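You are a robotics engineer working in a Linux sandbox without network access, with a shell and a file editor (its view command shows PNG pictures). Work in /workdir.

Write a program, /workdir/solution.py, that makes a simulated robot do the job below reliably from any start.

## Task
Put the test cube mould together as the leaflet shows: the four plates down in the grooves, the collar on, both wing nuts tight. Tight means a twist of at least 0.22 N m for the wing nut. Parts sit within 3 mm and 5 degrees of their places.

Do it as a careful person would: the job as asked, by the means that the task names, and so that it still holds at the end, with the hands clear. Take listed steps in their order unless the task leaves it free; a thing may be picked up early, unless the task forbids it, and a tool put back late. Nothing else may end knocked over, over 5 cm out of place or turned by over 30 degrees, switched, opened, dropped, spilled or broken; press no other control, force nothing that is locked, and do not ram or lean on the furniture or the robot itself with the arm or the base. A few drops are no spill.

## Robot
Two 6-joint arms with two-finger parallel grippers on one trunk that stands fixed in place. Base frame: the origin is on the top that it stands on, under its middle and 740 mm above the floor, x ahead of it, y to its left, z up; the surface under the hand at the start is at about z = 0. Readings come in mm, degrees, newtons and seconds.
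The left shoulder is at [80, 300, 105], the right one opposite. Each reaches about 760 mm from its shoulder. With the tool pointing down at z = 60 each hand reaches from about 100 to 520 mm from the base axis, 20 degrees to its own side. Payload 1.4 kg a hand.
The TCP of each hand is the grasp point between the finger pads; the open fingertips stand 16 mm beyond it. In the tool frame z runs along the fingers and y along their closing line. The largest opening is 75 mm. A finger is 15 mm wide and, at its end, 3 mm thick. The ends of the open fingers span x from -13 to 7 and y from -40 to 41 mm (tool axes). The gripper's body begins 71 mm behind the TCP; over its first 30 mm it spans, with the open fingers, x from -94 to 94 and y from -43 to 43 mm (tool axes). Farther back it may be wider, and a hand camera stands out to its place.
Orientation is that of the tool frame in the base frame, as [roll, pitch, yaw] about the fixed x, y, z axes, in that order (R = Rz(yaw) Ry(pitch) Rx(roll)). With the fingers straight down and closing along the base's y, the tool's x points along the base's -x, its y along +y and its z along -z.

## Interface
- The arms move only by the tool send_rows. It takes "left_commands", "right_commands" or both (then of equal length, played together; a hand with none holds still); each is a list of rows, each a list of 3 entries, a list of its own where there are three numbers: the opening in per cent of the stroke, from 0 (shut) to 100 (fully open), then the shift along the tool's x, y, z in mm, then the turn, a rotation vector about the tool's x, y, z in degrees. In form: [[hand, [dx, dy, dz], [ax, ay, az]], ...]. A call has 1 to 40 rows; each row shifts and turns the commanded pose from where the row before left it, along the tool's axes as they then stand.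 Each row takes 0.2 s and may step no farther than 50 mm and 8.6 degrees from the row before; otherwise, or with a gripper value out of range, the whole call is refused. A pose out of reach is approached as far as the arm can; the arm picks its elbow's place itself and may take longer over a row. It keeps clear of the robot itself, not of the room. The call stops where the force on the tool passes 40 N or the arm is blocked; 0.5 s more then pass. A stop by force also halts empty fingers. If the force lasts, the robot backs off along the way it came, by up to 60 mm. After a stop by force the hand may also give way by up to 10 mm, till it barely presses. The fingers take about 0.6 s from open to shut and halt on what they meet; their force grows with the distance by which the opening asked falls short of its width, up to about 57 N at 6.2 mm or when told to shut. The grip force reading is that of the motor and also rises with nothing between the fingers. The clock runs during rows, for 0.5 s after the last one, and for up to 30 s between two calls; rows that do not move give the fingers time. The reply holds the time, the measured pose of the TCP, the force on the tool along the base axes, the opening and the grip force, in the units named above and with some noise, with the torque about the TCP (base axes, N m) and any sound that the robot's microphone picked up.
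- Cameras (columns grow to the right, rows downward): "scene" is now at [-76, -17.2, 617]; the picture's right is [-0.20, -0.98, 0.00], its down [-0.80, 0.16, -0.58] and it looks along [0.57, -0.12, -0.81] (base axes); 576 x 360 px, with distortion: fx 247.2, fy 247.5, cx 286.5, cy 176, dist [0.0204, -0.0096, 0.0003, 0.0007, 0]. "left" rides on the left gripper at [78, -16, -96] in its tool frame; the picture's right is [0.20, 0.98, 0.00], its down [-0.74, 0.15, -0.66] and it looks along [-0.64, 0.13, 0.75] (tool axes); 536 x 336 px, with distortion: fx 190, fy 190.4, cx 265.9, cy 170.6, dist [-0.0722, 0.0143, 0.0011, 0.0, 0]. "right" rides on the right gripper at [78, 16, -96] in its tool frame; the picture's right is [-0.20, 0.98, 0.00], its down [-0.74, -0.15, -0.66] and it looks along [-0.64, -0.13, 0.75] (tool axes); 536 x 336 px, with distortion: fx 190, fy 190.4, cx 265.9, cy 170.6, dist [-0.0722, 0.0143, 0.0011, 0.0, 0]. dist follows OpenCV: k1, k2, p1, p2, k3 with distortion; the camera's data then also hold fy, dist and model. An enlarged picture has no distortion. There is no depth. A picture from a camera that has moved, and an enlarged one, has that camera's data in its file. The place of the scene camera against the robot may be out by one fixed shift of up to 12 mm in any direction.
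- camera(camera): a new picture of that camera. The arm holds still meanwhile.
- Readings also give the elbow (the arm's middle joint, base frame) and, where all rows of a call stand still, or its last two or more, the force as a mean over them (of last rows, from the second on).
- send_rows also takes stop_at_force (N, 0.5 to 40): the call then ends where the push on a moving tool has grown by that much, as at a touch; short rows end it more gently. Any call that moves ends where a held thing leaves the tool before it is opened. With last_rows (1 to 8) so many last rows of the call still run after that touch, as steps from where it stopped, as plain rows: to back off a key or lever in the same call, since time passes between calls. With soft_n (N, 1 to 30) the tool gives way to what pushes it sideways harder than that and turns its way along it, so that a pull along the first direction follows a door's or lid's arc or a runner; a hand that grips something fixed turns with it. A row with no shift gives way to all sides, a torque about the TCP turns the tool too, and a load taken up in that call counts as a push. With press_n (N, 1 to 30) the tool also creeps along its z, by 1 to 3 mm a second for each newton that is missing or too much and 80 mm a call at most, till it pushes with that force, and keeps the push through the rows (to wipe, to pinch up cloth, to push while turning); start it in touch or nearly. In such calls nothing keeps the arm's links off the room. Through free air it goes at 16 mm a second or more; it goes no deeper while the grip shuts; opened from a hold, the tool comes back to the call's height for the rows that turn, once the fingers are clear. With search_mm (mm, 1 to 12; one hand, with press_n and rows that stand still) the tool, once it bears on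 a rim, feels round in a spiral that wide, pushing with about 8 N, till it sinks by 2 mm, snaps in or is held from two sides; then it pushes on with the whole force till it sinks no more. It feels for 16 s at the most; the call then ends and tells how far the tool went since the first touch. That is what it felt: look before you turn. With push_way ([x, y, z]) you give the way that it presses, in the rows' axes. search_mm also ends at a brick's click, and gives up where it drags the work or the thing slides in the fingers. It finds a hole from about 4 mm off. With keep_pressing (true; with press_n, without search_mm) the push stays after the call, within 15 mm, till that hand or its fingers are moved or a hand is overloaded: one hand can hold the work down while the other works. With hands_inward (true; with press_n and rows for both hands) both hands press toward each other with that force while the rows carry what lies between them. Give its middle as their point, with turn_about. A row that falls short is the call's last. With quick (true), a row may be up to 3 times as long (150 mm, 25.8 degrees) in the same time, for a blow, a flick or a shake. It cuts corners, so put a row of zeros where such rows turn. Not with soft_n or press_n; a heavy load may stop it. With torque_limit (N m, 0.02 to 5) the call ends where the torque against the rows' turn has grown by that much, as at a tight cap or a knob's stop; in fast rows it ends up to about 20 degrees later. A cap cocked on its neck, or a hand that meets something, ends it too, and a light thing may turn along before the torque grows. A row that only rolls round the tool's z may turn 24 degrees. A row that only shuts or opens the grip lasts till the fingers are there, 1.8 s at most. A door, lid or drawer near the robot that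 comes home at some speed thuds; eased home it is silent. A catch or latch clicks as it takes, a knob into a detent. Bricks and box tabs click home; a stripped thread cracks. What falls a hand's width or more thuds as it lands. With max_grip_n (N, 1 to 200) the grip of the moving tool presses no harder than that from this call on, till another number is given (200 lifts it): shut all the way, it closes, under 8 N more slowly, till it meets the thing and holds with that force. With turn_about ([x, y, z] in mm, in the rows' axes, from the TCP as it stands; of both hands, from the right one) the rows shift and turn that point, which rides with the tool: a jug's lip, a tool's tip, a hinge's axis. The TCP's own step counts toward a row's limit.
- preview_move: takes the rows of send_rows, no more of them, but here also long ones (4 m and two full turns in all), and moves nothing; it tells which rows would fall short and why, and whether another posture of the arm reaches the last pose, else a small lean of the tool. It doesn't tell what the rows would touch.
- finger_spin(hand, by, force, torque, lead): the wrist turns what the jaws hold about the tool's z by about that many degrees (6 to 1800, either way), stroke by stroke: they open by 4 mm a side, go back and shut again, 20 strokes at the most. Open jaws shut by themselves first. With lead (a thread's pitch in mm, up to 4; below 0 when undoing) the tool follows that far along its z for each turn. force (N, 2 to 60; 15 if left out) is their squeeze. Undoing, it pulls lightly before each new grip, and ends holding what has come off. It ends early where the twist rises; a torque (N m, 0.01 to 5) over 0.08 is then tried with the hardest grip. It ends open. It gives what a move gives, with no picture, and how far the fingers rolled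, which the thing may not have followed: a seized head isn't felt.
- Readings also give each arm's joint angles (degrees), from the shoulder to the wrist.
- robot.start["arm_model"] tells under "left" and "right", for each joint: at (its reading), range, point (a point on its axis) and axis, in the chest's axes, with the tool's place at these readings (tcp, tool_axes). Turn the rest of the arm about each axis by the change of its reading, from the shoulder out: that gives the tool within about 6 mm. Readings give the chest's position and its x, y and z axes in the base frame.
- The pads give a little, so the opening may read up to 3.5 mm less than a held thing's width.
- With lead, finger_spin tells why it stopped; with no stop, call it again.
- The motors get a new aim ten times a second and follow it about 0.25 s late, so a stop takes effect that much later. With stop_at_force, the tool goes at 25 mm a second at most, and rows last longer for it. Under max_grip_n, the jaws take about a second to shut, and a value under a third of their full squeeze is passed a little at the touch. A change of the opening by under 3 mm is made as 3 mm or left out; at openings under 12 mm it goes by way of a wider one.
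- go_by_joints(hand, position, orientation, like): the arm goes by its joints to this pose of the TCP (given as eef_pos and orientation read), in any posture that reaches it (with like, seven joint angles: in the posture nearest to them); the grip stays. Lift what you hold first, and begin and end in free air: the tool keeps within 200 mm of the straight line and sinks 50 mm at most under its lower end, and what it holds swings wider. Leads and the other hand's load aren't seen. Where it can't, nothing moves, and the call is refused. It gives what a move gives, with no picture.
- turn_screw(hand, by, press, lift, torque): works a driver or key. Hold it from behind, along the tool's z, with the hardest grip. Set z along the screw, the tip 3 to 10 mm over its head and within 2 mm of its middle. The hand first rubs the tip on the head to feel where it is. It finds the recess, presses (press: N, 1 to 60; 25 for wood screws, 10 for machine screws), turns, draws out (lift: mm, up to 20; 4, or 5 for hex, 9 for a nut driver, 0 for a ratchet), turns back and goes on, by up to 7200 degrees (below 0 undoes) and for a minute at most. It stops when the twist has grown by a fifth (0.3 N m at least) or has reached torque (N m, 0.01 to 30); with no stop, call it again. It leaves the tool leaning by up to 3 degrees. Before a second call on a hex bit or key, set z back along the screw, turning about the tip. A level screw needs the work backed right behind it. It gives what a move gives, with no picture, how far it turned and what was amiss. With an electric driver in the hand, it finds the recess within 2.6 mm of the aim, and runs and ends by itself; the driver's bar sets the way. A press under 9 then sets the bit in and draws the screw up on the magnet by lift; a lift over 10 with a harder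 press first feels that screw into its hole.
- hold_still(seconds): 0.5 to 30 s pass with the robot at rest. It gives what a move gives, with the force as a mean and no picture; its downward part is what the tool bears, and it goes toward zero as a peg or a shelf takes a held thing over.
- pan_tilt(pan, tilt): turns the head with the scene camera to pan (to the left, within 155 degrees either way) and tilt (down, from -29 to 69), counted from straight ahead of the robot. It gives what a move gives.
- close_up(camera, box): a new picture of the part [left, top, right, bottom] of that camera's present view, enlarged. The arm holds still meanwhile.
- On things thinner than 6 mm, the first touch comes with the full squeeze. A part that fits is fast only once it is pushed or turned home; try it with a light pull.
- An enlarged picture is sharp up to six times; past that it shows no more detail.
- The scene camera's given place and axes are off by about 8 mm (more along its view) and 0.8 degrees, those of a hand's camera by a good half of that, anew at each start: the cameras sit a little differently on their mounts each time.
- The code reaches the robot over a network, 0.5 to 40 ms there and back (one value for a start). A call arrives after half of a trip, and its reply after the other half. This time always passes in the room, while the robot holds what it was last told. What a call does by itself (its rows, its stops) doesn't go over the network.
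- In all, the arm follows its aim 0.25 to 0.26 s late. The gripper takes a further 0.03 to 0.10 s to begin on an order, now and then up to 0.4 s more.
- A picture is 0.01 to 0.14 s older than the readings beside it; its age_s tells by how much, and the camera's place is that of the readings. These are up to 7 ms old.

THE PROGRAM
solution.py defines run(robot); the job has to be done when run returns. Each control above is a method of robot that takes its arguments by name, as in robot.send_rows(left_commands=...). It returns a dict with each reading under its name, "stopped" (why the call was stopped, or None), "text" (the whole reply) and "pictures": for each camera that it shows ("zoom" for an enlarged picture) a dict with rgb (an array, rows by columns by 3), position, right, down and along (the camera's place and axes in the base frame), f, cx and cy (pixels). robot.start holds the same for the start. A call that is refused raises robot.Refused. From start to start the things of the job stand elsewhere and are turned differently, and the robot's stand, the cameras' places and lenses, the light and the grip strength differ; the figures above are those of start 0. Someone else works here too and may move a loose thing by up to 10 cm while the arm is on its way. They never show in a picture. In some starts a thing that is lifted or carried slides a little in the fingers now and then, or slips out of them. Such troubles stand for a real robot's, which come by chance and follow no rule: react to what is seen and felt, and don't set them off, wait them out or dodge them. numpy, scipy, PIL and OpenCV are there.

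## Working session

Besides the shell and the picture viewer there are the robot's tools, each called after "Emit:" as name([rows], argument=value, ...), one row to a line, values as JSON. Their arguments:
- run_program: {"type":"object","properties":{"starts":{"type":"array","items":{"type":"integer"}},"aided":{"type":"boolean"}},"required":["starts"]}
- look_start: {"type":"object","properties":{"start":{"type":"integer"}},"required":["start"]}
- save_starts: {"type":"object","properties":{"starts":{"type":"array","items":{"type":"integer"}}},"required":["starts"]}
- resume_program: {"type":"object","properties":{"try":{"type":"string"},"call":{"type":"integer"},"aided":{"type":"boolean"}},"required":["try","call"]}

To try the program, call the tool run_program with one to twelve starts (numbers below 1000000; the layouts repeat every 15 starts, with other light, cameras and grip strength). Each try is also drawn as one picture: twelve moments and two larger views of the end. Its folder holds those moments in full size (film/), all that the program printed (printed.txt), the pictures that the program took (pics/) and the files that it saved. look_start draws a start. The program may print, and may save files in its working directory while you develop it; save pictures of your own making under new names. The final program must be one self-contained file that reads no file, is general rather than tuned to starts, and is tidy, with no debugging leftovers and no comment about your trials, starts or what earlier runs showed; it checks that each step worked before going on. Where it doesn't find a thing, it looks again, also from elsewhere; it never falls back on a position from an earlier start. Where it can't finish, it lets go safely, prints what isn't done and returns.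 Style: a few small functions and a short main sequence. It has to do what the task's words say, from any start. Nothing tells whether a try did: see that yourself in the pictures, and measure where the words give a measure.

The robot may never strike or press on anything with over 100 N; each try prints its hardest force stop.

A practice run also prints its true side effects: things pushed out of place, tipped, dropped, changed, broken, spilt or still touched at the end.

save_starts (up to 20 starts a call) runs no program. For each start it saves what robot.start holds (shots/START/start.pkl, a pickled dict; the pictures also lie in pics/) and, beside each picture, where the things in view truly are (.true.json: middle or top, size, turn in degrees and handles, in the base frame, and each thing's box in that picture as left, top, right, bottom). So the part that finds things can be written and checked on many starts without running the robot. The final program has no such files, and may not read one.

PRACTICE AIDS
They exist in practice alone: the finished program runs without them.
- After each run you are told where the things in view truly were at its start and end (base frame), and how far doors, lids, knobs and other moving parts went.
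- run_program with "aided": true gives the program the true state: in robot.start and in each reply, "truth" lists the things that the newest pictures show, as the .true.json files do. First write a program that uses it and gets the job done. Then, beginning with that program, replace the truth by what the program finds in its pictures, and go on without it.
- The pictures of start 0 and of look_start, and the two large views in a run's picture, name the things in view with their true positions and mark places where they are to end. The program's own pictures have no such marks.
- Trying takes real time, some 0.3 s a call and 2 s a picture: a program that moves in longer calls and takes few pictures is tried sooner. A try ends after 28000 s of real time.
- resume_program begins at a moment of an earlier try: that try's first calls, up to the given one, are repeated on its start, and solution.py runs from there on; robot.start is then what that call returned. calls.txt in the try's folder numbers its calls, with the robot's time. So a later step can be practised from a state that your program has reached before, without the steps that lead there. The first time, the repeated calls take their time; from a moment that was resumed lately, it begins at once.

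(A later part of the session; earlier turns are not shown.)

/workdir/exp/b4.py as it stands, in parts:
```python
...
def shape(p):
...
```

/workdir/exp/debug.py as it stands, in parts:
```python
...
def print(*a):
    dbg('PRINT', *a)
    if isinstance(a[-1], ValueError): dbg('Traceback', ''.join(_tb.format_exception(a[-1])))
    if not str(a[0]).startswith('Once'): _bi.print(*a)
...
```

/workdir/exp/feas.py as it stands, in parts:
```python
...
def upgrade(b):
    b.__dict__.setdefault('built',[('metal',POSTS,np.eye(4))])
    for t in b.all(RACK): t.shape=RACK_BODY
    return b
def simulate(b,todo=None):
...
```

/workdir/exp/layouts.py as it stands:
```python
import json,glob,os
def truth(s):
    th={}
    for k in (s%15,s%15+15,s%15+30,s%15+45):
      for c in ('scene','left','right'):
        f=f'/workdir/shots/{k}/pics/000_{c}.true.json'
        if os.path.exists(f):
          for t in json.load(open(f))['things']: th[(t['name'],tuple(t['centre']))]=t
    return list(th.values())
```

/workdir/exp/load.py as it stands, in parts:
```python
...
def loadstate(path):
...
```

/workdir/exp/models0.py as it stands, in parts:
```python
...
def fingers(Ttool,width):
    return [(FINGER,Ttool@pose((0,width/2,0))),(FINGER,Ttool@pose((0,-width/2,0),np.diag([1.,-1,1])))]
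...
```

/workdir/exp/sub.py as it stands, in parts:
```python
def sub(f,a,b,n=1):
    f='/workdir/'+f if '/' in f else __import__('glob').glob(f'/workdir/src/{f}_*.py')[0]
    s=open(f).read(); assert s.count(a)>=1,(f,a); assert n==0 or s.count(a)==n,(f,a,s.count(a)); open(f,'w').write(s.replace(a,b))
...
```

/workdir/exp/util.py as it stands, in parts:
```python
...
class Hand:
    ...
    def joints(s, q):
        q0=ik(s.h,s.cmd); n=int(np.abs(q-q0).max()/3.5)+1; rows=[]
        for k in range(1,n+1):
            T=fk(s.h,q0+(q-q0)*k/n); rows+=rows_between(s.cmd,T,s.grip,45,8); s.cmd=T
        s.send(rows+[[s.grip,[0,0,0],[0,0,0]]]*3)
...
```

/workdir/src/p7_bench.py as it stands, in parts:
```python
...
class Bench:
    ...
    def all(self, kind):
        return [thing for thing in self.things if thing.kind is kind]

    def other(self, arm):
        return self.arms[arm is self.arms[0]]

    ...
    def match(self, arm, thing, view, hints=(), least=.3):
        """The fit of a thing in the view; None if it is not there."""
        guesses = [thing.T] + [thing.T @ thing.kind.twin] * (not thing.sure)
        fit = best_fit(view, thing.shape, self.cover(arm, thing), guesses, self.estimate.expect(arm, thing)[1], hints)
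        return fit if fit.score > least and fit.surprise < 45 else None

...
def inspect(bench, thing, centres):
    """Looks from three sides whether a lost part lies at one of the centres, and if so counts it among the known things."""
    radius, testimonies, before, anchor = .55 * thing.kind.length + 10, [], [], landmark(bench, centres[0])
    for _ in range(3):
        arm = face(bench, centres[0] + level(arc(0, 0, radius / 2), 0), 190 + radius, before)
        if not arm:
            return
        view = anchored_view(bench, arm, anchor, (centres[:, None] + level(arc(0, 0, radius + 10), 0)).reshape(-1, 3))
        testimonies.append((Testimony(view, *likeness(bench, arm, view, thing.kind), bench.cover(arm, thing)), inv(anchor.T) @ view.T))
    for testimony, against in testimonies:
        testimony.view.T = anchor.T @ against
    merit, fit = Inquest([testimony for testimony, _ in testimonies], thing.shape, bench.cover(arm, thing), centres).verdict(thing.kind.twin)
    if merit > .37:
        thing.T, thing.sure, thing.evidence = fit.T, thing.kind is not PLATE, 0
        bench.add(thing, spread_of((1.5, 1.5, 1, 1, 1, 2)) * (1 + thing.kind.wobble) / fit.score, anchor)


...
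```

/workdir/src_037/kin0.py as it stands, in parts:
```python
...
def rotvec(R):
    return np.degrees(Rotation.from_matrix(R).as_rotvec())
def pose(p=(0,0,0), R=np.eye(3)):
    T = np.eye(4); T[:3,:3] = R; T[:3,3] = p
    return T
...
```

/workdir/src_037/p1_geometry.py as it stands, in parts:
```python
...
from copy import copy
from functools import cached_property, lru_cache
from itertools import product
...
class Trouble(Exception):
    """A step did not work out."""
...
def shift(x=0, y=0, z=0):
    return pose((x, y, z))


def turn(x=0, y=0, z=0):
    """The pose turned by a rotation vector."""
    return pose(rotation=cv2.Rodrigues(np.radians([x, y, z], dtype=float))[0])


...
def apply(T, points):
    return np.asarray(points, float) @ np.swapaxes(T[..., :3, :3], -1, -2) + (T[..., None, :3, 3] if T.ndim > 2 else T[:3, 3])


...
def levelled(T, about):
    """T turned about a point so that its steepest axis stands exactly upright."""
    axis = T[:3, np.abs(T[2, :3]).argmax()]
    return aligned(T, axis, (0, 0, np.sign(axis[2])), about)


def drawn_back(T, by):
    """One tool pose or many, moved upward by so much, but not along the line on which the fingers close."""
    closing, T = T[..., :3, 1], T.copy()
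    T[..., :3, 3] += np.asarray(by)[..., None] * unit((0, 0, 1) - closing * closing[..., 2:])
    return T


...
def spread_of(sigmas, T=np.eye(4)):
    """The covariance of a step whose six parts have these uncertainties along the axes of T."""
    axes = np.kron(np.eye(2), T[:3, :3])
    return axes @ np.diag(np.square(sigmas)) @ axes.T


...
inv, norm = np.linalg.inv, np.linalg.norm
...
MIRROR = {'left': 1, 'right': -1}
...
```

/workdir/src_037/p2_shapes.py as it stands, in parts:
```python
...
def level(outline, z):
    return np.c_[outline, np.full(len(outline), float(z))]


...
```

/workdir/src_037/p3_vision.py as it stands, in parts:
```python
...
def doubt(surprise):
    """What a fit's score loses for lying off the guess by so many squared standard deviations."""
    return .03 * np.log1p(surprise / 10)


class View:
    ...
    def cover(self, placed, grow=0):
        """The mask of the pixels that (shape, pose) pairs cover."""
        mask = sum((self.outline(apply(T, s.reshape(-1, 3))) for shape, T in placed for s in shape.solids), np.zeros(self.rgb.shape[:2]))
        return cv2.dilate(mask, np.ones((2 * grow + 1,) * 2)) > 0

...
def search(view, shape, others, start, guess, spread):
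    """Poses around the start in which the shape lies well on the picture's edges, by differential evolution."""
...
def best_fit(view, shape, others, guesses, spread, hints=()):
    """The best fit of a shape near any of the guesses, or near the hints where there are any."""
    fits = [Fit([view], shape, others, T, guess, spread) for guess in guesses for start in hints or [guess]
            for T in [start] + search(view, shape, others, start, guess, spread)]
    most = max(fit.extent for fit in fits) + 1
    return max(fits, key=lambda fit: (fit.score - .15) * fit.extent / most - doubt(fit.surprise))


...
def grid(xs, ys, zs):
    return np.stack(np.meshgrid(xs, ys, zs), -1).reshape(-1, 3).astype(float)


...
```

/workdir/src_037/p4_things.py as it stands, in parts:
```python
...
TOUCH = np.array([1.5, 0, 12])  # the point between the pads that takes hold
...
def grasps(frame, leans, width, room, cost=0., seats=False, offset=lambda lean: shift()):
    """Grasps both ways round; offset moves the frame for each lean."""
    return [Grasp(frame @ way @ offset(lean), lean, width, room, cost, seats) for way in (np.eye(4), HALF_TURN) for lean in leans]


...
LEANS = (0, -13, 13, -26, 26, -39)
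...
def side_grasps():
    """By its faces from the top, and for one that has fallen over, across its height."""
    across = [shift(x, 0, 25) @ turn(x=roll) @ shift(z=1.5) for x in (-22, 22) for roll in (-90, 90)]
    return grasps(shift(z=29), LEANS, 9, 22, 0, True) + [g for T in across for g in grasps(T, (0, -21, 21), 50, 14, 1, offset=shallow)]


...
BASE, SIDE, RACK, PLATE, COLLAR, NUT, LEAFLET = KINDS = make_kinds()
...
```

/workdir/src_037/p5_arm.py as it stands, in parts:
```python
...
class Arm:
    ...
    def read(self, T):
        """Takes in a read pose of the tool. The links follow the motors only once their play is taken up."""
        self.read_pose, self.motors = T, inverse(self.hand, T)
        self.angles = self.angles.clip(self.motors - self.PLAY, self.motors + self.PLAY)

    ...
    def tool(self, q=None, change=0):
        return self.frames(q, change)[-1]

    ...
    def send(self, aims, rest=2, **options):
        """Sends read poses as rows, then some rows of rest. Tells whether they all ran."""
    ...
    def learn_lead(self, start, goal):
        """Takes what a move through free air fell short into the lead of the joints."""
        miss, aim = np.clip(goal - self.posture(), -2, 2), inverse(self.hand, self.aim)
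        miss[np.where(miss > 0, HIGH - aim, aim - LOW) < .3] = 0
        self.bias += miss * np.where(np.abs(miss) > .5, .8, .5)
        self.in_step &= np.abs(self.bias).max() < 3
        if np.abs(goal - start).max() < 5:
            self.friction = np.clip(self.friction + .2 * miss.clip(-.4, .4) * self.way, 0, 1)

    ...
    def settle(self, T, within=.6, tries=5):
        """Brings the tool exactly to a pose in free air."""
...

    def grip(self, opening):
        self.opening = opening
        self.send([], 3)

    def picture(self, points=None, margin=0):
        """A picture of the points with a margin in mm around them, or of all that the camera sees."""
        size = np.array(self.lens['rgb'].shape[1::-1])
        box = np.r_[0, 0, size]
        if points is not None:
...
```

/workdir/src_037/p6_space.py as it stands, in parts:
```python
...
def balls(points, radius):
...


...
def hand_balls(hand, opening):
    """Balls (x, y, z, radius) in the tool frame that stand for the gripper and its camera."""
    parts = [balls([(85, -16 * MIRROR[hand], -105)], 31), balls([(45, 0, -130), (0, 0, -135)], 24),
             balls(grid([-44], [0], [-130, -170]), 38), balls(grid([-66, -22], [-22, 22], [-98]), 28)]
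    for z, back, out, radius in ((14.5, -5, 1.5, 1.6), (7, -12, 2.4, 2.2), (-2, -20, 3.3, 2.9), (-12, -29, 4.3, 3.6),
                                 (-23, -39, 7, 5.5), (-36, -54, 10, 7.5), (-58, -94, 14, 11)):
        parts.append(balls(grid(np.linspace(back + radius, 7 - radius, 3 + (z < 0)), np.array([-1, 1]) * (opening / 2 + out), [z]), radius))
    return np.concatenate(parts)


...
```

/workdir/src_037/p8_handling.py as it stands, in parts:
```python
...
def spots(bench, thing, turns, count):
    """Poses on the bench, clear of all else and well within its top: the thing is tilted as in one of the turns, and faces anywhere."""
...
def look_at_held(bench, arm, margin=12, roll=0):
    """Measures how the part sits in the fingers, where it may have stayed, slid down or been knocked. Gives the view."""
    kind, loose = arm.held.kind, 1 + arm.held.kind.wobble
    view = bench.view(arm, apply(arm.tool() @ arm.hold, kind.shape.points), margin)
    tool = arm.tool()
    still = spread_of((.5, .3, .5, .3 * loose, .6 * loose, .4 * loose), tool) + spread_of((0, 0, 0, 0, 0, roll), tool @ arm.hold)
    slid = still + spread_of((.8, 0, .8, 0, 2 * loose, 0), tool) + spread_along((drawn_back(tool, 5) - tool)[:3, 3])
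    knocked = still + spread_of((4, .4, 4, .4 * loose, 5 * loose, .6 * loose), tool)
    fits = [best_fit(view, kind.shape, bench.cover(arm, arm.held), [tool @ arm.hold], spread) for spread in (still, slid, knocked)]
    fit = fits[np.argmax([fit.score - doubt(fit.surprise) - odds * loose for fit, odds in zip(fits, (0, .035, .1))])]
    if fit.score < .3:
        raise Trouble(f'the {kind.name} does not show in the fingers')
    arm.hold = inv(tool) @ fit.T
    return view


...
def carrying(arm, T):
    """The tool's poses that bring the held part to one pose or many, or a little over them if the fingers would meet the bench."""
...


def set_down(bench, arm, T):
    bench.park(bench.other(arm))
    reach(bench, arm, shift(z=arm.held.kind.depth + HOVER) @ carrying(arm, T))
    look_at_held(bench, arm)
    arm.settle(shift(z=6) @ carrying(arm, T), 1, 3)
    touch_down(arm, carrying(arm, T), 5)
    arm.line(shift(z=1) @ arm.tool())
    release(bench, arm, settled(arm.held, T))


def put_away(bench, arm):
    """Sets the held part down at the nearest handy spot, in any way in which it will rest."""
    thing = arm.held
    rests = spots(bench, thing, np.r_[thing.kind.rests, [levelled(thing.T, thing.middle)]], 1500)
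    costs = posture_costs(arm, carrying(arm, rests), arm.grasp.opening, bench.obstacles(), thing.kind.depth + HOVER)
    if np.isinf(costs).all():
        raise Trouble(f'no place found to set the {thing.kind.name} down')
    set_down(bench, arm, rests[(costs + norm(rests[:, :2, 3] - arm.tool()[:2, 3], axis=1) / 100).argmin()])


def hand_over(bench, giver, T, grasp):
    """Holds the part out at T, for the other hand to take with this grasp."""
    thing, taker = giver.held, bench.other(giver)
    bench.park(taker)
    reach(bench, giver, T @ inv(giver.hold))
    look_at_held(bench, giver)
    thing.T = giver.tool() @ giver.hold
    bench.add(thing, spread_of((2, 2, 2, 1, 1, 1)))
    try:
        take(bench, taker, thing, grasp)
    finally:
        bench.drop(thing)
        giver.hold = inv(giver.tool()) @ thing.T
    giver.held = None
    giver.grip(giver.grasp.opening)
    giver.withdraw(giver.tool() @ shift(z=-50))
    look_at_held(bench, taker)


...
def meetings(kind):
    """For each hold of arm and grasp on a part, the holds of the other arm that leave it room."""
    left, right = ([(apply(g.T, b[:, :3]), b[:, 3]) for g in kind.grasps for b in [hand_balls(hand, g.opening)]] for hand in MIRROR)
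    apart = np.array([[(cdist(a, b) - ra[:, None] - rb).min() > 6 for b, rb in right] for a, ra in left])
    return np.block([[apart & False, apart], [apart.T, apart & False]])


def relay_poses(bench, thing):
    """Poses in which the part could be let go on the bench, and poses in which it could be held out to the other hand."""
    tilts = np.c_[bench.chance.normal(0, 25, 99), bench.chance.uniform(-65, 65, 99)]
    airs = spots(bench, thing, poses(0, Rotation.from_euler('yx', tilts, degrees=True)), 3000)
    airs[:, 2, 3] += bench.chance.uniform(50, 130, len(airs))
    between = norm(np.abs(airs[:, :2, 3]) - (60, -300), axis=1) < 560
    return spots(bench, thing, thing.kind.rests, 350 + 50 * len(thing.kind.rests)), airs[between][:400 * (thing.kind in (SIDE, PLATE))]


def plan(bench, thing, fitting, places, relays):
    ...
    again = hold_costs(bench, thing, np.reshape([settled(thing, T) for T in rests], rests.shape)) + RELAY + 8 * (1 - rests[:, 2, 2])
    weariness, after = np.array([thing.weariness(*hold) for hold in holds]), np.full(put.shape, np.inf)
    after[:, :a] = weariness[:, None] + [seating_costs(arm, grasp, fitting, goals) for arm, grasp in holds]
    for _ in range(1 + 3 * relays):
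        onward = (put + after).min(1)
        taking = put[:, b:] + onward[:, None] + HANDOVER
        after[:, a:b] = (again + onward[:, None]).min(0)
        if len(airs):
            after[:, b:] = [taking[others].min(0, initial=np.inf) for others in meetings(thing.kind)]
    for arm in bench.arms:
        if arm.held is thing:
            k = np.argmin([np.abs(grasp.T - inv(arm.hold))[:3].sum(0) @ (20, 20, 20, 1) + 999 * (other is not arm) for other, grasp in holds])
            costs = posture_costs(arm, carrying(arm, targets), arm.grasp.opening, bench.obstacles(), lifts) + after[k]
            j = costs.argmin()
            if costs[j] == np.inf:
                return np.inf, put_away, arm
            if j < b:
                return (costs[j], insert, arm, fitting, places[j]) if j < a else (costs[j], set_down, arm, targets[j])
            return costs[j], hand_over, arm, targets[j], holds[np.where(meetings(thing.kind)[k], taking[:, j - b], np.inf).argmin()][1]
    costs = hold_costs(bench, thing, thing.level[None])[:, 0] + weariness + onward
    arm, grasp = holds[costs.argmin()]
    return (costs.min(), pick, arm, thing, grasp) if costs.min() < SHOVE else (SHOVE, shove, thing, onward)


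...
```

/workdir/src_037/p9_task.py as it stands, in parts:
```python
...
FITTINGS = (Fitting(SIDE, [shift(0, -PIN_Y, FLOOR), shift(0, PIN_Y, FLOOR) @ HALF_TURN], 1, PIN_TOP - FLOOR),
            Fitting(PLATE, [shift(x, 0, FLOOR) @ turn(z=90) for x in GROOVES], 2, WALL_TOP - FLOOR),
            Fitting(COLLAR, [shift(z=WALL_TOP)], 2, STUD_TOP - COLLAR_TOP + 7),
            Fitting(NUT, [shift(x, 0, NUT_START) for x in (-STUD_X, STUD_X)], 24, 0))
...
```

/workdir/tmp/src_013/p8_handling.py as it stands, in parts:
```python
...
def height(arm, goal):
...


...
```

```bash
cd /workdir
python3 - <<'E'
import re,glob,numpy as np
rows=[];F=[]
for f in glob.glob('runs/03[2468]_*/dbg.txt'):
    last={}
    for l in open(f):
        m=re.search(r'grip (\w+) ([\d.]+) -> ([\d.-]+) force ([\d.-]+)',l)
        if m:
            h,o,w,g=m[1],float(m[2]),float(m[3]),float(m[4])
            if o>0: rows.append((o,w,g,last.get(h,75)))
            last[h]=w
r=np.array(rows); d=r[:,1]-r[:,0]
print(len(r),np.percentile(d,[0,.1,1,50,99,99.9,100]))
print(r[d>1])
print('force',np.percentile(r[:,2],[0,50,99,99.9,100]))
E
```

```text
3414 [-1.     -0.7587 -0.5    -0.3     0.5     0.6     0.6   ]
[]
force [0.  0.1 0.2 0.3 0.5]
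```

```bash
cd /workdir && cat exp/feas.py; echo ------; cat exp/feasn.py; echo ------; cat exp/feas3.py; echo -----; cat exp/load.py; cat exp/sub.py; sed -n 100,135p runs/037_start120/calls.txt | cut -c1-160; ls runs/038_start120/states | head -20
```

```text
exec(open('exp/load.py').read())
def upgrade(b):
    b.__dict__.setdefault('built',[('metal',POSTS,np.eye(4))])
    for t in b.all(RACK): t.shape=RACK_BODY
    return b
def simulate(b,todo=None):
    "ideal execution of the planner's moves"
    out=[]
    for fitting,seats in todo or [(f,list(f.seats)) for f in FITTINGS]:
        for step in range(24):
            if not seats: break
            cost,move,*a=next_move(b,fitting,seats)
            if move is pick:
                arm,t,g=a; t.tries[arm,g]+=1; b.drop(t); arm.held,arm.grasp,arm.hold=t,g,inv(g.T)
                tl=t.level@g.T
                out.append(f'{t.kind.name}:{arm.hand[0]}g{t.kind.grasps.index(g)}({(np.r_[WING_LEANS,WING_LEANS,LEANS,LEANS][t.kind.grasps.index(g)] if t.kind is NUT else 0):.0f})/{np.degrees(np.arccos(-tl[2,2].clip(-1,1))):.0f}°[{cost:.0f}]')
            elif move is insert:
                arm,_,place=a; t=arm.held; arm.held=None; k=int(np.argmin([norm(s[:3,3]-place[:3,3]) for s in seats]))
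                if fitting.kind is NUT: t.place=seats.pop(k); t.T=b.mould.T@place; b.things.append(t)
                else: b.build_in(t,seats.pop(k))
                out.append(f'in[{cost:.0f}]')
            elif move is set_down:
                arm,T=a; t=arm.held; arm.held=None; t.T=settled(t,T); b.things.append(t); out.append(f'DOWN{np.degrees(np.arccos(T[2,2].clip(-1,1))):.0f}')
            elif move is hand_over:
                arm,T,g=a; o=b.other(arm); o.held,o.grasp,o.hold=arm.held,g,inv(g.T); arm.held=None; out.append(f'HANDOVER{fmt(T)}')
            elif move is shove:
                t,onward=a
                try: arm,start,mv=best_shove(b,t,onward)
                except Trouble: return out+['FAIL no shove']
                out.append(f'SHOVE {t.kind.name} {arm.hand[0]} {mv[:2].round()} tilt {np.degrees(np.arccos(-start[2,2])):.0f}')
                t.T=pose(.7*mv)@t.T
            else: return out+['FAIL '+move.__name__]
    return out
if __name__=='__main__' and len(sys.argv)>1:
  for s in sys.argv[1:]:
    t0=time.time(); b=upgrade(loadstate(f'025_start{s}/states/*_side2.pkl' if '/' not in s else s))
    print(s,' '.join(simulate(b)),f'{time.time()-t0:.0f}s',flush=True)
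------
exec(open('exp/feas.py').read().split("if __name__")[0])
for s in sys.argv[1:]:
    t0=time.time(); b=loadstate(f'{s}/states/*_nut2.pkl')
    print(s,' '.join(simulate(b,[(FITTINGS[3],list(FITTINGS[3].seats))])),f'{time.time()-t0:.0f}s',flush=True)
------
import sys; args=sys.argv[1:]; sys.argv=sys.argv[:1]
exec(open('exp/feas.py').read())
E=lambda x,y,z,r,p,w: pose((x,y,z),Rotation.from_euler('xyz',(r,p,w),degrees=True).as_matrix())
for s in args:
  for name,P in (('cavity',E(16,25,11,90,0,0)),('cavity2',E(-50,-25,11,-90,0,0)),('table',E(30,-130,3,90,0,40)),('on walls',E(10,25,61,90,0,20)),('side table',E(0,-130,9.5,95.7,0,10))):
    t0=time.time(); side='side' in name
    b=upgrade(loadstate(f'025_start{s}/states/*_'+('side1.pkl' if side else 'plate4.pkl'))); f=FITTINGS[0 if side else 1]
    t=b.all(f.kind)[0]; b.things=[x for x in b.things if x.kind is not f.kind or x is t]; t.T=b.mould.level@P
    seat=[x for x in f.seats if not b.mould.shape.contains(apply(x,[(0,0,25)]))[0]][:2][-1:]
    try: r=simulate(b,[(f,seat)])
    except Trouble as e: r=[str(e)]
    print(s,name,' '.join(r),f'{time.time()-t0:.0f}s',flush=True)
-----
from dev import *
import glob,time,sys,os
for f in sorted(glob.glob('/workdir/src/p[1-9]_*.py'))+['/workdir/exp/layouts.py']: exec(open(f).read())
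np.set_printoptions(precision=2,suppress=True,linewidth=200)
def fmt(T):
    r = Rotation.from_matrix(T[:3, :3]).as_euler('xyz', degrees=True)
    return f'({T[0,3]:.1f},{T[1,3]:.1f},{T[2,3]:.1f}|{r[0]:.1f},{r[1]:.1f},{r[2]:.1f})'
def loadfit(run,n):
    d=pickle.load(open(f'/workdir/runs/{run}/fits/{n:03d}.pkl','rb'))
    mk=lambda L:[(Shape(s,spacing=99),T) for s,T in L]
    d['likes']=[v.get('like') for v in d['views']]
    d['views']=[View(dict(v,rgb=cv2.imdecode(v['rgb'],1)),v['T'],mk(v['own'])) for v in d['views']]
    d['others']=mk(d['others']); name=d['shape'][2]; d['name']=name
    d['shape']=next((k.shape for k in KINDS if k.name==name),None) or Shape(*d['shape'][:2])
    return d
def draw(view, shape, T, others=[], im=None, colour=(255, 0, 255)):
    if im is None: im = cv2.resize(view.rgb, None, fx=2, fy=2, interpolation=cv2.INTER_CUBIC)
    for u, v in view.project(apply(T, shape.points[seen_edges(view, shape, T, others)])) * 2 + .5:
        cv2.circle(im, (int(u * 8), int(v * 8)), 6, colour, -1, cv2.LINE_AA, 3)
    return im
def loadstate(path):
    d = {c.__name__: c for c in (Arm, Bench, Thing, Estimate, Shape)}
    d.update({f'turning{i}': g for i, g in enumerate(TURNING_GRASPS)})
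    for kind in KINDS:
        d['kind' + kind.name] = kind; d['shape' + kind.name] = kind.shape
        d.update({f'grasp{kind.name}{i}': g for i, g in enumerate(kind.grasps)})
    d['robot']=None
    class U(pickle.Unpickler):
        def persistent_load(self, k): return np.zeros(k[1], np.uint8) if isinstance(k, tuple) else d.get(k)
    b=U(open(sorted(glob.glob('/workdir/runs/'+path))[0],'rb')).load()[0]
    for t in b.things+b.lost+[a.held for a in b.arms if a.held]:
        for k, v in Thing(t.kind).__dict__.items(): t.__dict__.setdefault(k, v)
        if not isinstance(t.tries,Counter): t.tries=Counter()
    return b
def sub(f,a,b,n=1):
    f='/workdir/'+f if '/' in f else __import__('glob').glob(f'/workdir/src/{f}_*.py')[0]
    s=open(f).read(); assert s.count(a)>=1,(f,a); assert n==0 or s.count(a)==n,(f,a,s.count(a)); open(f,'w').write(s.replace(a,b))
def cut(f,a,b,new):
    "replace from a up to (not including) b"
    f='/workdir/'+f if '/' in f else __import__('glob').glob(f'/workdir/src/{f}_*.py')[0]
    s=open(f).read(); i=s.index(a); j=s.index(b,i+1) if b else len(s); open(f,'w').write(s[:i]+new+s[j:])
100 218.1 s send_rows
101 223.4 s send_rows
102 228.5 s send_rows
103 228.5 s close_up
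104 228.6 s close_up
105 234.0 s send_rows
106 234.0 s close_up
107 234.1 s close_up
108 234.4 s close_up
109 256.7 s send_rows
110 265.3 s send_rows
111 267.2 s send_rows
112 267.2 s close_up
113 269.9 s send_rows
114 269.9 s close_up
115 271.8 s send_rows
116 273.9 s send_rows
117 275.0 s send_rows
118 276.3 s send_rows
119 278.6 s send_rows
120 278.6 s close_up
121 289.0 s send_rows
122 290.4 s send_rows
123 292.7 s send_rows
124 301.4 s send_rows
125 303.7 s send_rows
126 309.0 s send_rows
127 309.0 s close_up
128 309.1 s close_up
129 309.4 s close_up
130 313.7 s send_rows
131 313.8 s close_up
132 313.8 s close_up
133 314.1 s close_up
134 321.0 s send_rows
135 327.3 s send_rows
0049_side2.pkl
0062_side2.pkl
0080_side2.pkl
0093_side2.pkl
0111_side1.pkl
0111_side2.pkl
0122_side1.pkl
0138_plate4.pkl
0138_side1.pkl
0151_plate4.pkl
0169_plate3.pkl
0169_plate4.pkl
0182_plate3.pkl
0201_plate2.pkl
0201_plate3.pkl
0212_plate2.pkl
0230_plate1.pkl
0230_plate2.pkl
0241_plate1.pkl
0259_collar1.pkl
```

```bash
cd /workdir && python3 - <<'E'
exec(open('exp/sub.py').read())
# A
sub('p6',"""balls(grid([-66, -22], [-22, 22], [-98]), 28)]
""","""balls(grid([-66, -22], [-22, 22], [-98]), 28),
             balls(grid([-84], [-32, -11, 11, 32], [-81]), 12)]
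""")
# C
sub('p5','''        """Takes what a move through free air fell short into the lead of the joints."""
''','''        """Takes what a move fell short into the lead of the joints, unless the hand presses on something."""
        if norm(self.force) > 18:
            return
''')
# E
sub('p5','''    def grip(self, opening):
        self.opening = opening
        self.send([], 3)
''','''    def grip(self, opening):
        """Sets the fingers. Unless they are told to shut, they are not meant to meet anything."""
        before, self.opening = self.opening, opening
        self.send([], 3)
        if 0 < opening < self.width - 1.5 < before - 3:
            self.grip(before)
            raise Trouble(f'the {self.hand} fingers are not free')
''')
# F
sub('p7',"    if merit > .37:","    if merit > .37 and fit.score > .3:")
# H
sub('p8',"""    rests = spots(bench, thing, np.r_[thing.kind.rests, [levelled(thing.T, thing.middle)]], 1500)
""","""    rests = spots(bench, thing, np.r_[thing.kind.rests, [levelled(T, T[:3, 3]) for T in (thing.T, turn(y=180) @ arm.hold)]], 1500)
""")
sub('p8',"""    look_at_held(bench, arm)
    arm.settle(shift(z=6) @ carrying(arm, T), 1, 3)
""","""    with suppress(Trouble):  # it is then set down by feel
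        look_at_held(bench, arm)
    arm.settle(shift(z=6) @ carrying(arm, T), 1, 3)
""")
# wide look
sub('p8','''    fits = [best_fit(view, kind.shape, bench.cover(arm, arm.held), [tool @ arm.hold], spread) for spread in (still, slid, knocked)]
    fit = fits[np.argmax([fit.score - doubt(fit.surprise) - odds * loose for fit, odds in zip(fits, (0, .035, .1))])]
    if fit.score < .3:
        raise Trouble(f'the {kind.name} does not show in the fingers')
''','''    match = partial(best_fit, view, kind.shape, bench.cover(arm, arm.held), [tool @ arm.hold])
    fits = [match(spread) for spread in (still, slid, knocked)]
    fit = fits[np.argmax([fit.score - doubt(fit.surprise) - odds * loose for fit, odds in zip(fits, (0, .035, .1))])]
    if fit.score < .3:
        swung = match(still + spread_of((8, 1, 8, 2, 22, 2), tool))
        if swung.score > .5:
            arm.hold = inv(tool) @ swung.T
        raise Trouble(f'the {kind.name} does not sit in the fingers as it did')
''')
sub('p1',"from functools import cached_property, lru_cache","from functools import cached_property, lru_cache, partial")
# I
sub('p8',"""        giver.hold = inv(giver.tool()) @ thing.T
""","""        if norm(rotvec(inv(giver.tool() @ giver.hold) @ thing.T)) > 60:
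            giver.hold = giver.hold @ thing.kind.twin
""")
sub('p4','''    """By its faces from the top, and for one that has fallen over, across its height."""
    across = [shift(x, 0, 25) @ turn(x=roll) @ shift(z=1.5) for x in (-22, 22) for roll in (-90, 90)]
    return grasps(shift(z=29), LEANS, 9, 22, 0, True) + [g for T in across for g in grasps(T, (0, -21, 21), 50, 14, 1, offset=shallow)]
''','''    """By its faces from the top; for one that has fallen over, across its height; and off its middle, to take it from the other hand."""
    across = [shift(x, 0, 25) @ turn(x=roll) @ shift(z=1.5) for x in (-22, 22) for roll in (-90, 90)]
    found = grasps(shift(z=29), LEANS, 9, 22, 0, True) + [g for T in across for g in grasps(T, (0, -21, 21), 50, 14, 1, offset=shallow)]
    return found + [g for x in (-14, 14) for g in grasps(shift(x, 0, 29), (0, -26, 26), 9, 22, 6, True)]
''')
sub('p8',"""    apart = np.array([[(cdist(a, b) - ra[:, None] - rb).min() > 6 for b, rb in right] for a, ra in left])
""","""    apart = np.array([[(cdist(a, b) - ra[:, None] - rb).min() > 3 + kind.length / 17 for b, rb in right] for a, ra in left])
""")
E
sed -n '/^def best_fit/,/^def /p' src/p3_vision.py
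cat > exp/meet.py <<'E'
exec(open('exp/load.py').read())
print(SIDE.shape.middle, SIDE.length, PLATE.length)
kind=SIDE
left, right = ([(apply(g.T, b[:, :3]), b[:, 3]) for g in kind.grasps for b in [hand_balls(hand, g.opening)]] for hand in MIRROR)
D=np.array([[(cdist(a, b) - ra[:, None] - rb).min() for b, rb in right] for a, ra in left])
np.set_printoptions(precision=0,linewidth=250)
print(np.r_[0:12,36:48]); print(np.maximum(D[12:36][:,np.r_[0:12,36:48]],0).astype(int))
print(meetings(PLATE).sum(), meetings(SIDE).sum())
E
python3 - < exp/meet.py
```

```text
def best_fit(view, shape, others, guesses, spread, hints=()):
    """The best fit of a shape near any of the guesses, or near the hints where there are any."""
    fits = [Fit([view], shape, others, T, guess, spread) for guess in guesses for start in hints or [guess]
            for T in [start] + search(view, shape, others, start, guess, spread)]
    most = max(fit.extent for fit in fits) + 1
    return max(fits, key=lambda fit: (fit.score - .15) * fit.extent / most - doubt(fit.surprise))


class Testimony:
    """What one view says about where a fallen part lies.

    likeness runs from -1 to 1 as a pixel looks like the part; taken marks where a known thing would look so too.
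    """

    def __init__(self, view, likeness, taken, others):
        edges = view.edge_maps(int(view.f / 90) + 1) - .3
        likeness, self.edges = (np.where(taken, np.minimum(image, 0), image) for image in (likeness, edges))
        self.view, self.likeness = view, cv2.GaussianBlur(likeness, (0, 0), 2)
        self.depths = np.where(view.blind, 0, view.depths(others))
        self.depths[[0, -1]] = self.depths[:, [0, -1]] = 0

    def merits(self, shape, T):
        """How well the shape's faces and edges, in each of these poses, agree with the view."""
        view, eyes, k = self.view, apply(inv(T), [self.view.T[:3, 3]]), np.flatnonzero(shape.sharp)[::shape.sharp.sum() // 140 + 1]

        def shown(points):
            v, u = view.indices(points)
            return v, u, (points - view.T[:3, 3]) @ view.T[:3, 2] < self.depths[v, u] + 4

        v, u, shows = shown(apply(T, shape.skin[0]))
        faces = (shows * self.likeness[v, u] * np.maximum((unit(eyes - shape.skin[0]) * shape.skin[1]).sum(2), 0)).mean(1)
        points = apply(T, shape.points[k])
        v, u, shows = shown(points)
        along = view.project(apply(T, shape.points[k] + shape.tangents[k])) - view.project(points)
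        ways = np.round(np.arctan2(-along[..., 0], along[..., 1]) * 8 / np.pi).astype(int) % 8
        shows &= (((eyes - shape.points[k]) * shape.normals[:, None, k]).sum(3) > 0).any(0)
        return 2 * faces + (shows * self.edges[ways, v, u]).mean(1)


class Inquest:
    """Finds how a fallen part lies near one of the centres, from several testimonies and from what it could rest on."""

    def __init__(self, testimonies, shape, others, centres):
        self.testimonies, self.shape, self.others, self.centres = testimonies, shape, others, centres
        self.chance, self.size = np.random.default_rng(0), np.ptp(shape.corners[:, 0])
        self.above = View({'rgb': np.zeros((500, 500, 3)), 'f': 1e5, 'cx': 250, 'cy': 250}, shift(*centres[0, :2], 1e5) @ turn(x=180))
        ground = np.maximum(1e5 - self.above.depths(others), 0)
        self.grounds = np.array([change(ground, np.ones((5, 5))) for change in (cv2.erode, cv2.dilate)])

    def gaps(self, T):
        """How high the part's points are above what lies beneath, with that taken a little narrower and a little wider."""
        points = apply(T, np.r_[self.shape.sample(100), self.shape.skin[0][:50]])
        v, u = self.above.indices(points)
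        return points[..., 2] - self.grounds[:, v, u]

    def merits(self, T):
        sunk, aloft = self.gaps(T)
        unlikely = (-sunk - 1).clip(0, 8).mean(1) / 4 + (aloft.min(1) - 1).clip(0, 10) / 60
        return np.mean([testimony.merits(self.shape, T) for testimony in self.testimonies], 0) - unlikely

    def shaken(self, T, by):
        steps = self.chance.normal(size=(len(T), 6)) * by * self.chance.random((len(T), 1)) * (self.chance.random((len(T), 6)) < .6)
        turns = Rotation.from_rotvec(steps[:, 3:] * 2 / (self.size + 40)) * Rotation.from_matrix(T[:, :3, :3])
        return poses(apply(T, [self.shape.middle])[:, 0] + steps[:, :3], turns) @ pose(-self.shape.middle)

    def guesses(self, count=8000):
        """Drops the part at random and shakes the best of those poses into better ones."""
        chance = self.chance
        square = facing_anywhere(chance, count) * Rotation.create_group('O')[chance.integers(24, size=count)]
        places = chance.choice(self.centres, count) + chance.normal(size=(count, 3)) * (4 + self.size / 8)
        T = self.shaken(poses(places, square) @ pose(-self.shape.middle), 25)
        T[:, 2, 3] -= self.gaps(T).min(2)[chance.integers(2, size=count), np.arange(count)]
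        scores = np.concatenate([self.merits(part) for part in np.split(T, 20)])
        for kept, steps, by in ((300, 25, 14), (80, 60, 7), (20, 60, 3)):
            T, scores = (a[np.argsort(-scores)[:kept]] for a in (T, scores))
            for _ in range(steps):
                trials = self.shaken(T, by)
                trial_scores = self.merits(trials)
                T, scores = np.where((trial_scores > scores)[:, None, None], trials, T), np.maximum(scores, trial_scores)
        return T

    def on_bench(self, T):
        """The pose, brought to rest on the bench if it is about that low."""
        lowest = self.shape.lowest(T)
        return shift(z=-lowest) @ T if lowest < 2.5 else T

    def fitted(self, T, tilt):
        """The fit from a pose that may tilt by so much, with each camera allowed to be a few mm off."""
        views, spread = [testimony.view for testimony in self.testimonies], spread_of((4, 4, 4, tilt, tilt, 8))
        start = T
        for leeway, reaches in ((3, (12, 8, 5, 3)), (1.5, (5, 3))):
            fits = [Fit([view], self.shape, self.others, start, start, spread_of([leeway] * 3 + [.5] * 3), reaches) for view in views]
            common = np.mean([fit.drift[:3] for fit in fits], 0) * (1, 1, 0)
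            views = [view.shifted(common - fit.drift[:3]) for view, fit in zip(views, fits)]
            fit = Fit(views, self.shape, self.others, pose(common) @ start, T, spread, (6, 4, 2, 2))
            start = fit.T
        return fit

    def ranked(self, starts, tilt):
        """The fits from these poses as (merit, fit) pairs, the best first."""
        fits = [self.fitted(self.on_bench(T), tilt) for T in starts]
        edges = np.array([(fit.score - .3) * fit.extent for fit in fits]) / max(fit.extent + 1 for fit in fits)
        return sorted(zip(self.merits(np.array([fit.T for fit in fits])) + edges, fits), key=lambda pair: -pair[0])

    def verdict(self, twin):
        """The best (merit, fit) pair; the part is rather taken to lie square than askew."""
        middle = self.shape.middle
        flips = [pose(middle) @ turn(*axis) @ pose(-middle) for axis in 180 * np.eye(4, 3)] + [twin]
        starts = [fit.T @ flip for _, fit in self.ranked(self.guesses(), 8)[:3] for flip in flips]
        askew, square = self.ranked(starts, 8)[0], self.ranked([levelled(T, apply(T, middle)) for T in starts], .1)[0]
        return askew if askew[0] > square[0] + .05 else square


def colours(view, wood):
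[ 0.   0.  25.1] 225.0 54.8
[ 0  1  2  3  4  5  6  7  8  9 10 11 36 37 38 39 40 41 42 43 44 45 46 47]
[[ 0  0  0  0  1  0  0  0  0  0  0  0  0  0  0  0  0  0  0  0 10  0  0  0]
 [ 1  0  9  0 14  0  0  0  0  0  0  0  0  0  2  0  0  0 14  0 26  0  4  0]
 [ 0  0  0  0  0  0  0  0  0  0  0  0  0  0  0  0  0  2  0  0  0  0  0  0]
 [11  3 18  0 23  0  0  0  0  0  0  8  0  0 10  0  0  0 25  7 35  0 13  0]
 [ 3  0 10  0 16  0  0  0  0  0  0  1  0  0  4  0  0  0 16  1 28  0  5  0]
 [16  9 21  0 26  0  0  0  0  4  0 12  3  0 14  0  0  0 29  0 37  0 18  0]
 [ 0  0  0  0  1  0  0  0  0  0  0  0  0  0  0  0  0  0  0  0 10  0  0  0]
 [ 1  0  9  0 14  0  0  0  0  0  0  0  0  0  2  0  0  0 14  0 26  0  4  0]
 [ 0  0  0  0  0  0  0  0  0  0  0  0  0  0  0  0  0  2  0  0  0  0  0  0]
 [11  3 18  0 23  0  0  0  0  0  0  8  0  0 10  0  0  0 25  7 35  0 13  0]
 [ 3  0 10  0 13  0  0  0  0  0  0  1  0  0  4  0  0  0 16  1 16  0  5  0]
 [16  9 21  2 26  0  0  0  0  4  0 12  3  0 14  0  0  0 29 14 37  0 18  0]
 [ 0  0  0  0  0  8 11  3 18  0 23  0  0 13  0 25  7 35  0  0  0  0  0 10]
 [ 0  0  0  0  0  1  3  0 10  0 13  0  0  5  0 16  1 16  0  0  0  0  0  4]
 [ 0  0  0  4  0 12 16  9 21  2 26  0  0 18  0 29 14 37  0  0  0  3  0 14]
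 [ 0  0  0  0  0  0  0  0  0  0  1  0  0  0  0  0  0 10  0  0  0  0  0  0]
 [ 0  0  0  0  0  0  1  0  9  0 14  0  0  4  0 14  0 26  0  0  0  0  0  2]
 [ 0  0  0  0  0  0  0  0  0  0  0  0  0  0  0  0  0  0  0  0  2  0  0  0]
 [ 0  0  0  0  0  8 11  3 18  0 23  0  0 13  0 25  7 35  0  0  0  0  0 10]
 [ 0  0  0  0  0  1  3  0 10  0 16  0  0  5  0 16  1 28  0  0  0  0  0  4]
 [ 0  0  0  4  0 12 16  9 21  0 26  0  0 18  0 29  0 37  0  0  0  3  0 14]
 [ 0  0  0  0  0  0  0  0  0  0  1  0  0  0  0  0  0 10  0  0  0  0  0  0]
 [ 0  0  0  0  0  0  1  0  9  0 14  0  0  4  0 14  0 26  0  0  0  0  0  2]
 [ 0  0  0  0  0  0  0  0  0  0  0  0  0  0  0  0  0  0  0  0  2  0  0  0]]
5304 392
```

```bash
cd /workdir && cat > exp/feash.py <<'E'
import sys; args=sys.argv[1:]; sys.argv=sys.argv[:1]
src=open('exp/feas.py').read().replace("arm,T,g=a; o=b.other(arm);","arm,T,g=a; o=b.other(arm); out.append(descent(arm,o,T,g));")
exec(src)
def descent(arm,o,T,g):
    gb=hand_balls(arm.hand,50); gp=apply(T@arm.grasp.T,gb[:,:3]); tb=hand_balls(o.hand,g.opening)
    d=[(cdist(apply(drawn_back(T@g.T,h),tb[:,:3]),gp)-tb[:,3:]-gb[:,3]).min() for h in (0,10,20,30,39)]
    return f'to g{SIDE.grasps.index(g)} gaps{np.round(d)}'
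E=lambda x,y,z,r,p,w: pose((x,y,z),Rotation.from_euler('xyz',(r,p,w),degrees=True).as_matrix())
for s in args:
  for name,P in (('table',E(0,-130,9.5,95.7,0,10)),('base',E(0,-20,17.5,-95.7,0,5))):
    t0=time.time()
    b=upgrade(loadstate(f'{s}/states/*_side2.pkl')); f=FITTINGS[0]
    t=b.all(f.kind)[0]; b.things=[x for x in b.things if x.kind is not f.kind or x is t]; t.T=b.mould.level@P
    try: r=simulate(b,[(f,f.seats[-1:])])
    except Trouble as e: r=[str(e)]
    print(s,name,' '.join(r),f'{time.time()-t0:.0f}s',flush=True)
E
export OMP_NUM_THREADS=1 OPENBLAS_NUM_THREADS=1
(python3 - 038_start120 036_start92 036_start94 036_start81 < exp/feash.py > tmp/h1.txt 2>&1 &  python3 - 036_start106 036_start93 036_start100 036_start82 < exp/feash.py > tmp/h2.txt 2>&1; wait); cat tmp/h1.txt tmp/h2.txt
```

```text
038_start120 table side:rg15(0)/6°[21] to g2 gaps[17. 10.  3. -3.  3.] HANDOVER(265.0,-14.8,152.4|33.5,24.3,-143.4) DOWN0 side:lg6(0)/0°[0] in[1] 5s
038_start120 base side:lg30(0)/6°[26] to g8 gaps[17. 20. 24. 28. 34.] HANDOVER(228.7,94.3,117.1|-27.2,32.2,-120.5) DOWN0 side:rg1(0)/13°[0] in[1] 6s
036_start92 table side:rg15(0)/6°[21] to g2 gaps[17.  9.  1. -1. -1.] HANDOVER(415.1,117.8,149.3|12.4,37.2,103.2) DOWN0 side:lg6(0)/0°[0] in[1] 6s
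036_start92 base side:lg30(0)/6°[24] to g16 gaps[32. 23. 14.  6.  1.] HANDOVER(396.7,81.7,181.2|-10.7,-27.2,-170.0) to g44 gaps[17. 21. 26. 30. 34.] HANDOVER(321.1,93.1,123.1|49.5,-17.6,-160.8) DOWN0 side:lg6(0)/0°[1] in[2] 7s
036_start94 table SHOVE side l [22. 68.] tilt 38 side:rg15(0)/6°[24] to g2 gaps[17.  9.  2. -2.  1.] HANDOVER(360.3,57.0,158.3|18.5,31.9,103.6) DOWN0 side:lg6(0)/0°[0] in[1] 8s
036_start94 base side:lg30(0)/6°[27] to g8 gaps[17. 23. 29. 35. 42.] HANDOVER(363.7,128.0,167.8|-22.8,50.9,161.9) DOWN0 side:rg0(0)/0°[0] in[1] 5s
036_start81 table side:rg24(0)/6°[22] to g39 gaps[25. 31. 36. 42. 47.] HANDOVER(242.3,-191.1,117.5|34.7,28.4,136.5) DOWN0 side:lg7(0)/13°[1] in[2] 6s
036_start81 base side:rg30(0)/6°[27] to g8 gaps[17.  7. -0. -3. -2.] HANDOVER(291.2,114.5,193.9|-5.7,-53.0,-78.7) DOWN0 side:lg7(0)/13°[1] in[2] 6s
036_start106 table side:lg24(0)/6°[21] to g8 gaps[17. 13. 10.  8. 13.] HANDOVER(255.8,101.7,82.1|40.2,-4.5,-18.6) DOWN0 side:lg7(0)/13°[1] in[2] 5s
036_start106 base side:lg30(0)/6°[26] to g8 gaps[17. 17. 18. 20. 25.] HANDOVER(265.6,107.3,90.6|-34.3,15.3,-156.1) DOWN0 side:lg7(0)/13°[1] in[2] 5s
036_start93 table side:lg26(0)/22°[16] to g6 gaps[16.  9.  2. -4. -3.] HANDOVER(329.7,-93.2,153.4|20.6,-46.8,68.5) in[0] 4s
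036_start93 base side:rg30(0)/6°[26] to g8 gaps[17. 10.  3. -3.  3.] HANDOVER(312.5,90.1,113.7|-4.9,-28.2,-81.4) DOWN0 side:lg0(0)/0°[0] in[1] 6s
036_start100 table side:rg26(0)/22°[18] to g6 gaps[16. 20. 24. 29. 34.] HANDOVER(359.8,18.0,98.0|45.4,21.2,148.3) in[0] 4s
036_start100 base side:lg30(0)/6°[26] to g8 gaps[17. 23. 30. 36. 43.] HANDOVER(283.7,19.2,153.3|-44.2,46.0,117.7) DOWN0 side:lg6(0)/0°[1] in[2] 6s
036_start82 table side:rg24(0)/6°[21] to g8 gaps[17. 23. 29. 35. 42.] HANDOVER(261.7,-161.7,161.4|54.4,37.3,154.9) DOWN0 side:rg0(0)/0°[1] in[2] 7s
036_start82 base side:rg21(0)/6°[26] to g26 gaps[33. 43. 53. 62. 71.] HANDOVER(274.2,-117.6,196.8|-21.1,-63.0,22.6) to g6 gaps[16. 11.  7.  2.  3.] HANDOVER(351.1,-102.3,128.4|-13.7,-27.4,113.2) in[0] 7s
```

```bash
cd /workdir && python3 - <<'E'
exec(open('exp/sub.py').read())
sub('p8','''def relay_poses(bench, thing):
''','''def takers(kind, airs):
    """The same for each of these poses of the part. The hand that takes it comes down from above, so it has to be the upper one."""
    heights = np.tile(apply(airs, [apply(g.T, TOUCH) for g in kind.grasps])[..., 2].T, (2, 1))
    return meetings(kind)[..., None] & (heights > heights[:, None])


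def relay_poses(bench, thing):
''')
sub('p8','''            after[:, b:] = [taking[others].min(0, initial=np.inf) for others in meetings(thing.kind)]
''','''            after[:, b:] = [np.where(others, taking, np.inf).min(0) for others in takers(thing.kind, airs)]
''')
sub('p8','''holds[np.where(meetings(thing.kind)[k], taking[:, j - b], np.inf).argmin()][1]''','''holds[np.where(takers(thing.kind, airs)[k], taking, np.inf)[:, j - b].argmin()][1]''')
E
export OMP_NUM_THREADS=1 OPENBLAS_NUM_THREADS=1
(python3 - 038_start120 036_start92 036_start94 036_start81 036_start128 036_start72 < exp/feash.py > tmp/h1.txt 2>&1 &  python3 - 036_start106 036_start93 036_start100 036_start82 036_start86 036_start35 < exp/feash.py > tmp/h2.txt 2>&1; wait); cat tmp/h1.txt tmp/h2.txt
```

```text
038_start120 table side:lg24(0)/6°[23] to g41 gaps[32. 31. 31. 33. 38.] HANDOVER(275.0,-155.7,143.2|36.0,14.1,-14.7) DOWN0 side:lg6(0)/0°[1] in[2] 6s
038_start120 base side:lg30(0)/6°[26] to g8 gaps[17. 20. 24. 28. 34.] HANDOVER(228.7,94.3,117.1|-27.2,32.2,-120.5) DOWN0 side:rg1(0)/13°[0] in[1] 6s
036_start92 table side:rg15(0)/6°[25] to g4 gaps[20. 14.  9.  8. 13.] HANDOVER(408.9,94.3,69.3|28.4,6.0,108.1) DOWN0 side:lg6(0)/0°[0] in[1] 5s
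036_start92 base side:lg30(0)/6°[24] FAIL put_away 3s
036_start94 table SHOVE side l [22. 68.] tilt 38 side:lg13(0)/22°[33] to g44 gaps[24. 23. 23. 27. 31.] HANDOVER(389.1,108.5,115.7|62.8,-10.5,-21.9) DOWN0 side:rg0(0)/0°[0] in[1] 8s
036_start94 base side:lg30(0)/6°[27] to g8 gaps[17. 23. 29. 35. 42.] HANDOVER(363.7,128.0,167.8|-22.8,50.9,161.9) DOWN0 side:rg0(0)/0°[0] in[1] 5s
036_start81 table side:rg24(0)/6°[22] to g39 gaps[25. 31. 36. 42. 47.] HANDOVER(242.3,-191.1,117.5|34.7,28.4,136.5) DOWN0 side:lg7(0)/13°[1] in[2] 6s
036_start81 base side:rg33(0)/6°[41] to g17 gaps[23. 27. 31. 35. 37.] HANDOVER(379.8,34.6,178.4|-19.6,38.3,-18.3) to g0 gaps[16. 19. 22. 25. 30.] HANDOVER(246.0,157.0,152.8|51.1,-13.4,18.7) in[0] 6s
036_start128 table FAIL no shove 2s
036_start128 base side:lg30(0)/6°[28] to g8 gaps[17. 23. 30. 37. 44.] HANDOVER(261.4,86.0,145.3|-41.4,50.9,-132.0) DOWN0 side:lg0(0)/0°[1] in[2] 4s
036_start72 table FAIL no shove 3s
036_start72 base side:lg30(0)/6°[19] to g8 gaps[17. 20. 22. 26. 31.] HANDOVER(221.9,176.1,109.2|-28.5,27.3,-141.3) in[0] 4s
036_start106 table side:lg24(0)/6°[21] to g8 gaps[17. 13. 10.  8. 13.] HANDOVER(255.8,101.7,82.1|40.2,-4.5,-18.6) DOWN0 side:lg7(0)/13°[1] in[2] 5s
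036_start106 base side:lg30(0)/6°[26] to g8 gaps[17. 17. 18. 20. 25.] HANDOVER(265.6,107.3,90.6|-34.3,15.3,-156.1) DOWN0 side:lg7(0)/13°[1] in[2] 5s
036_start93 table side:lg26(0)/22°[30] FAIL put_away 3s
036_start93 base side:rg30(0)/6°[26] to g13 gaps[30. 39. 48. 56. 64.] HANDOVER(340.2,-30.2,124.5|-5.0,31.6,-19.3) FAIL put_away 5s
036_start100 table side:rg26(0)/22°[18] to g6 gaps[16. 20. 24. 29. 34.] HANDOVER(359.8,18.0,98.0|45.4,21.2,148.3) in[0] 4s
036_start100 base side:lg30(0)/6°[26] to g8 gaps[17. 23. 30. 36. 43.] HANDOVER(283.7,19.2,153.3|-44.2,46.0,117.7) DOWN0 side:lg6(0)/0°[1] in[2] 6s
036_start82 table side:rg24(0)/6°[21] to g8 gaps[17. 23. 29. 35. 42.] HANDOVER(261.7,-161.7,161.4|54.4,37.3,154.9) DOWN0 side:rg0(0)/0°[1] in[2] 6s
036_start82 base side:rg21(0)/6°[26] to g42 gaps[25. 27. 29. 31. 35.] HANDOVER(306.7,156.7,120.8|-39.5,-9.0,-12.2) DOWN0 side:rg6(0)/0°[1] in[2] 6s
036_start86 table side:rg24(0)/6°[19] to g39 gaps[25. 30. 34. 38. 43.] HANDOVER(334.0,151.6,96.3|39.1,20.6,152.3) in[0] 4s
036_start86 base side:lg30(0)/6°[26] to g39 gaps[25. 31. 37. 43. 49.] HANDOVER(270.0,163.1,135.3|-55.6,23.3,-153.3) to g26 gaps[33. 43. 52. 55. 55.] HANDOVER(331.4,-10.6,168.5|-7.4,-41.5,103.1) to g37 gaps[20. 22. 25. 29. 32.] HANDOVER(212.0,157.3,62.7|45.5,2.2,68.8) DOWN0 side:lg6(0)/0°[1] in[2] 9s
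036_start35 table side:lg17(0)/22°[26] FAIL put_away 3s
036_start35 base FAIL no shove 2s
```

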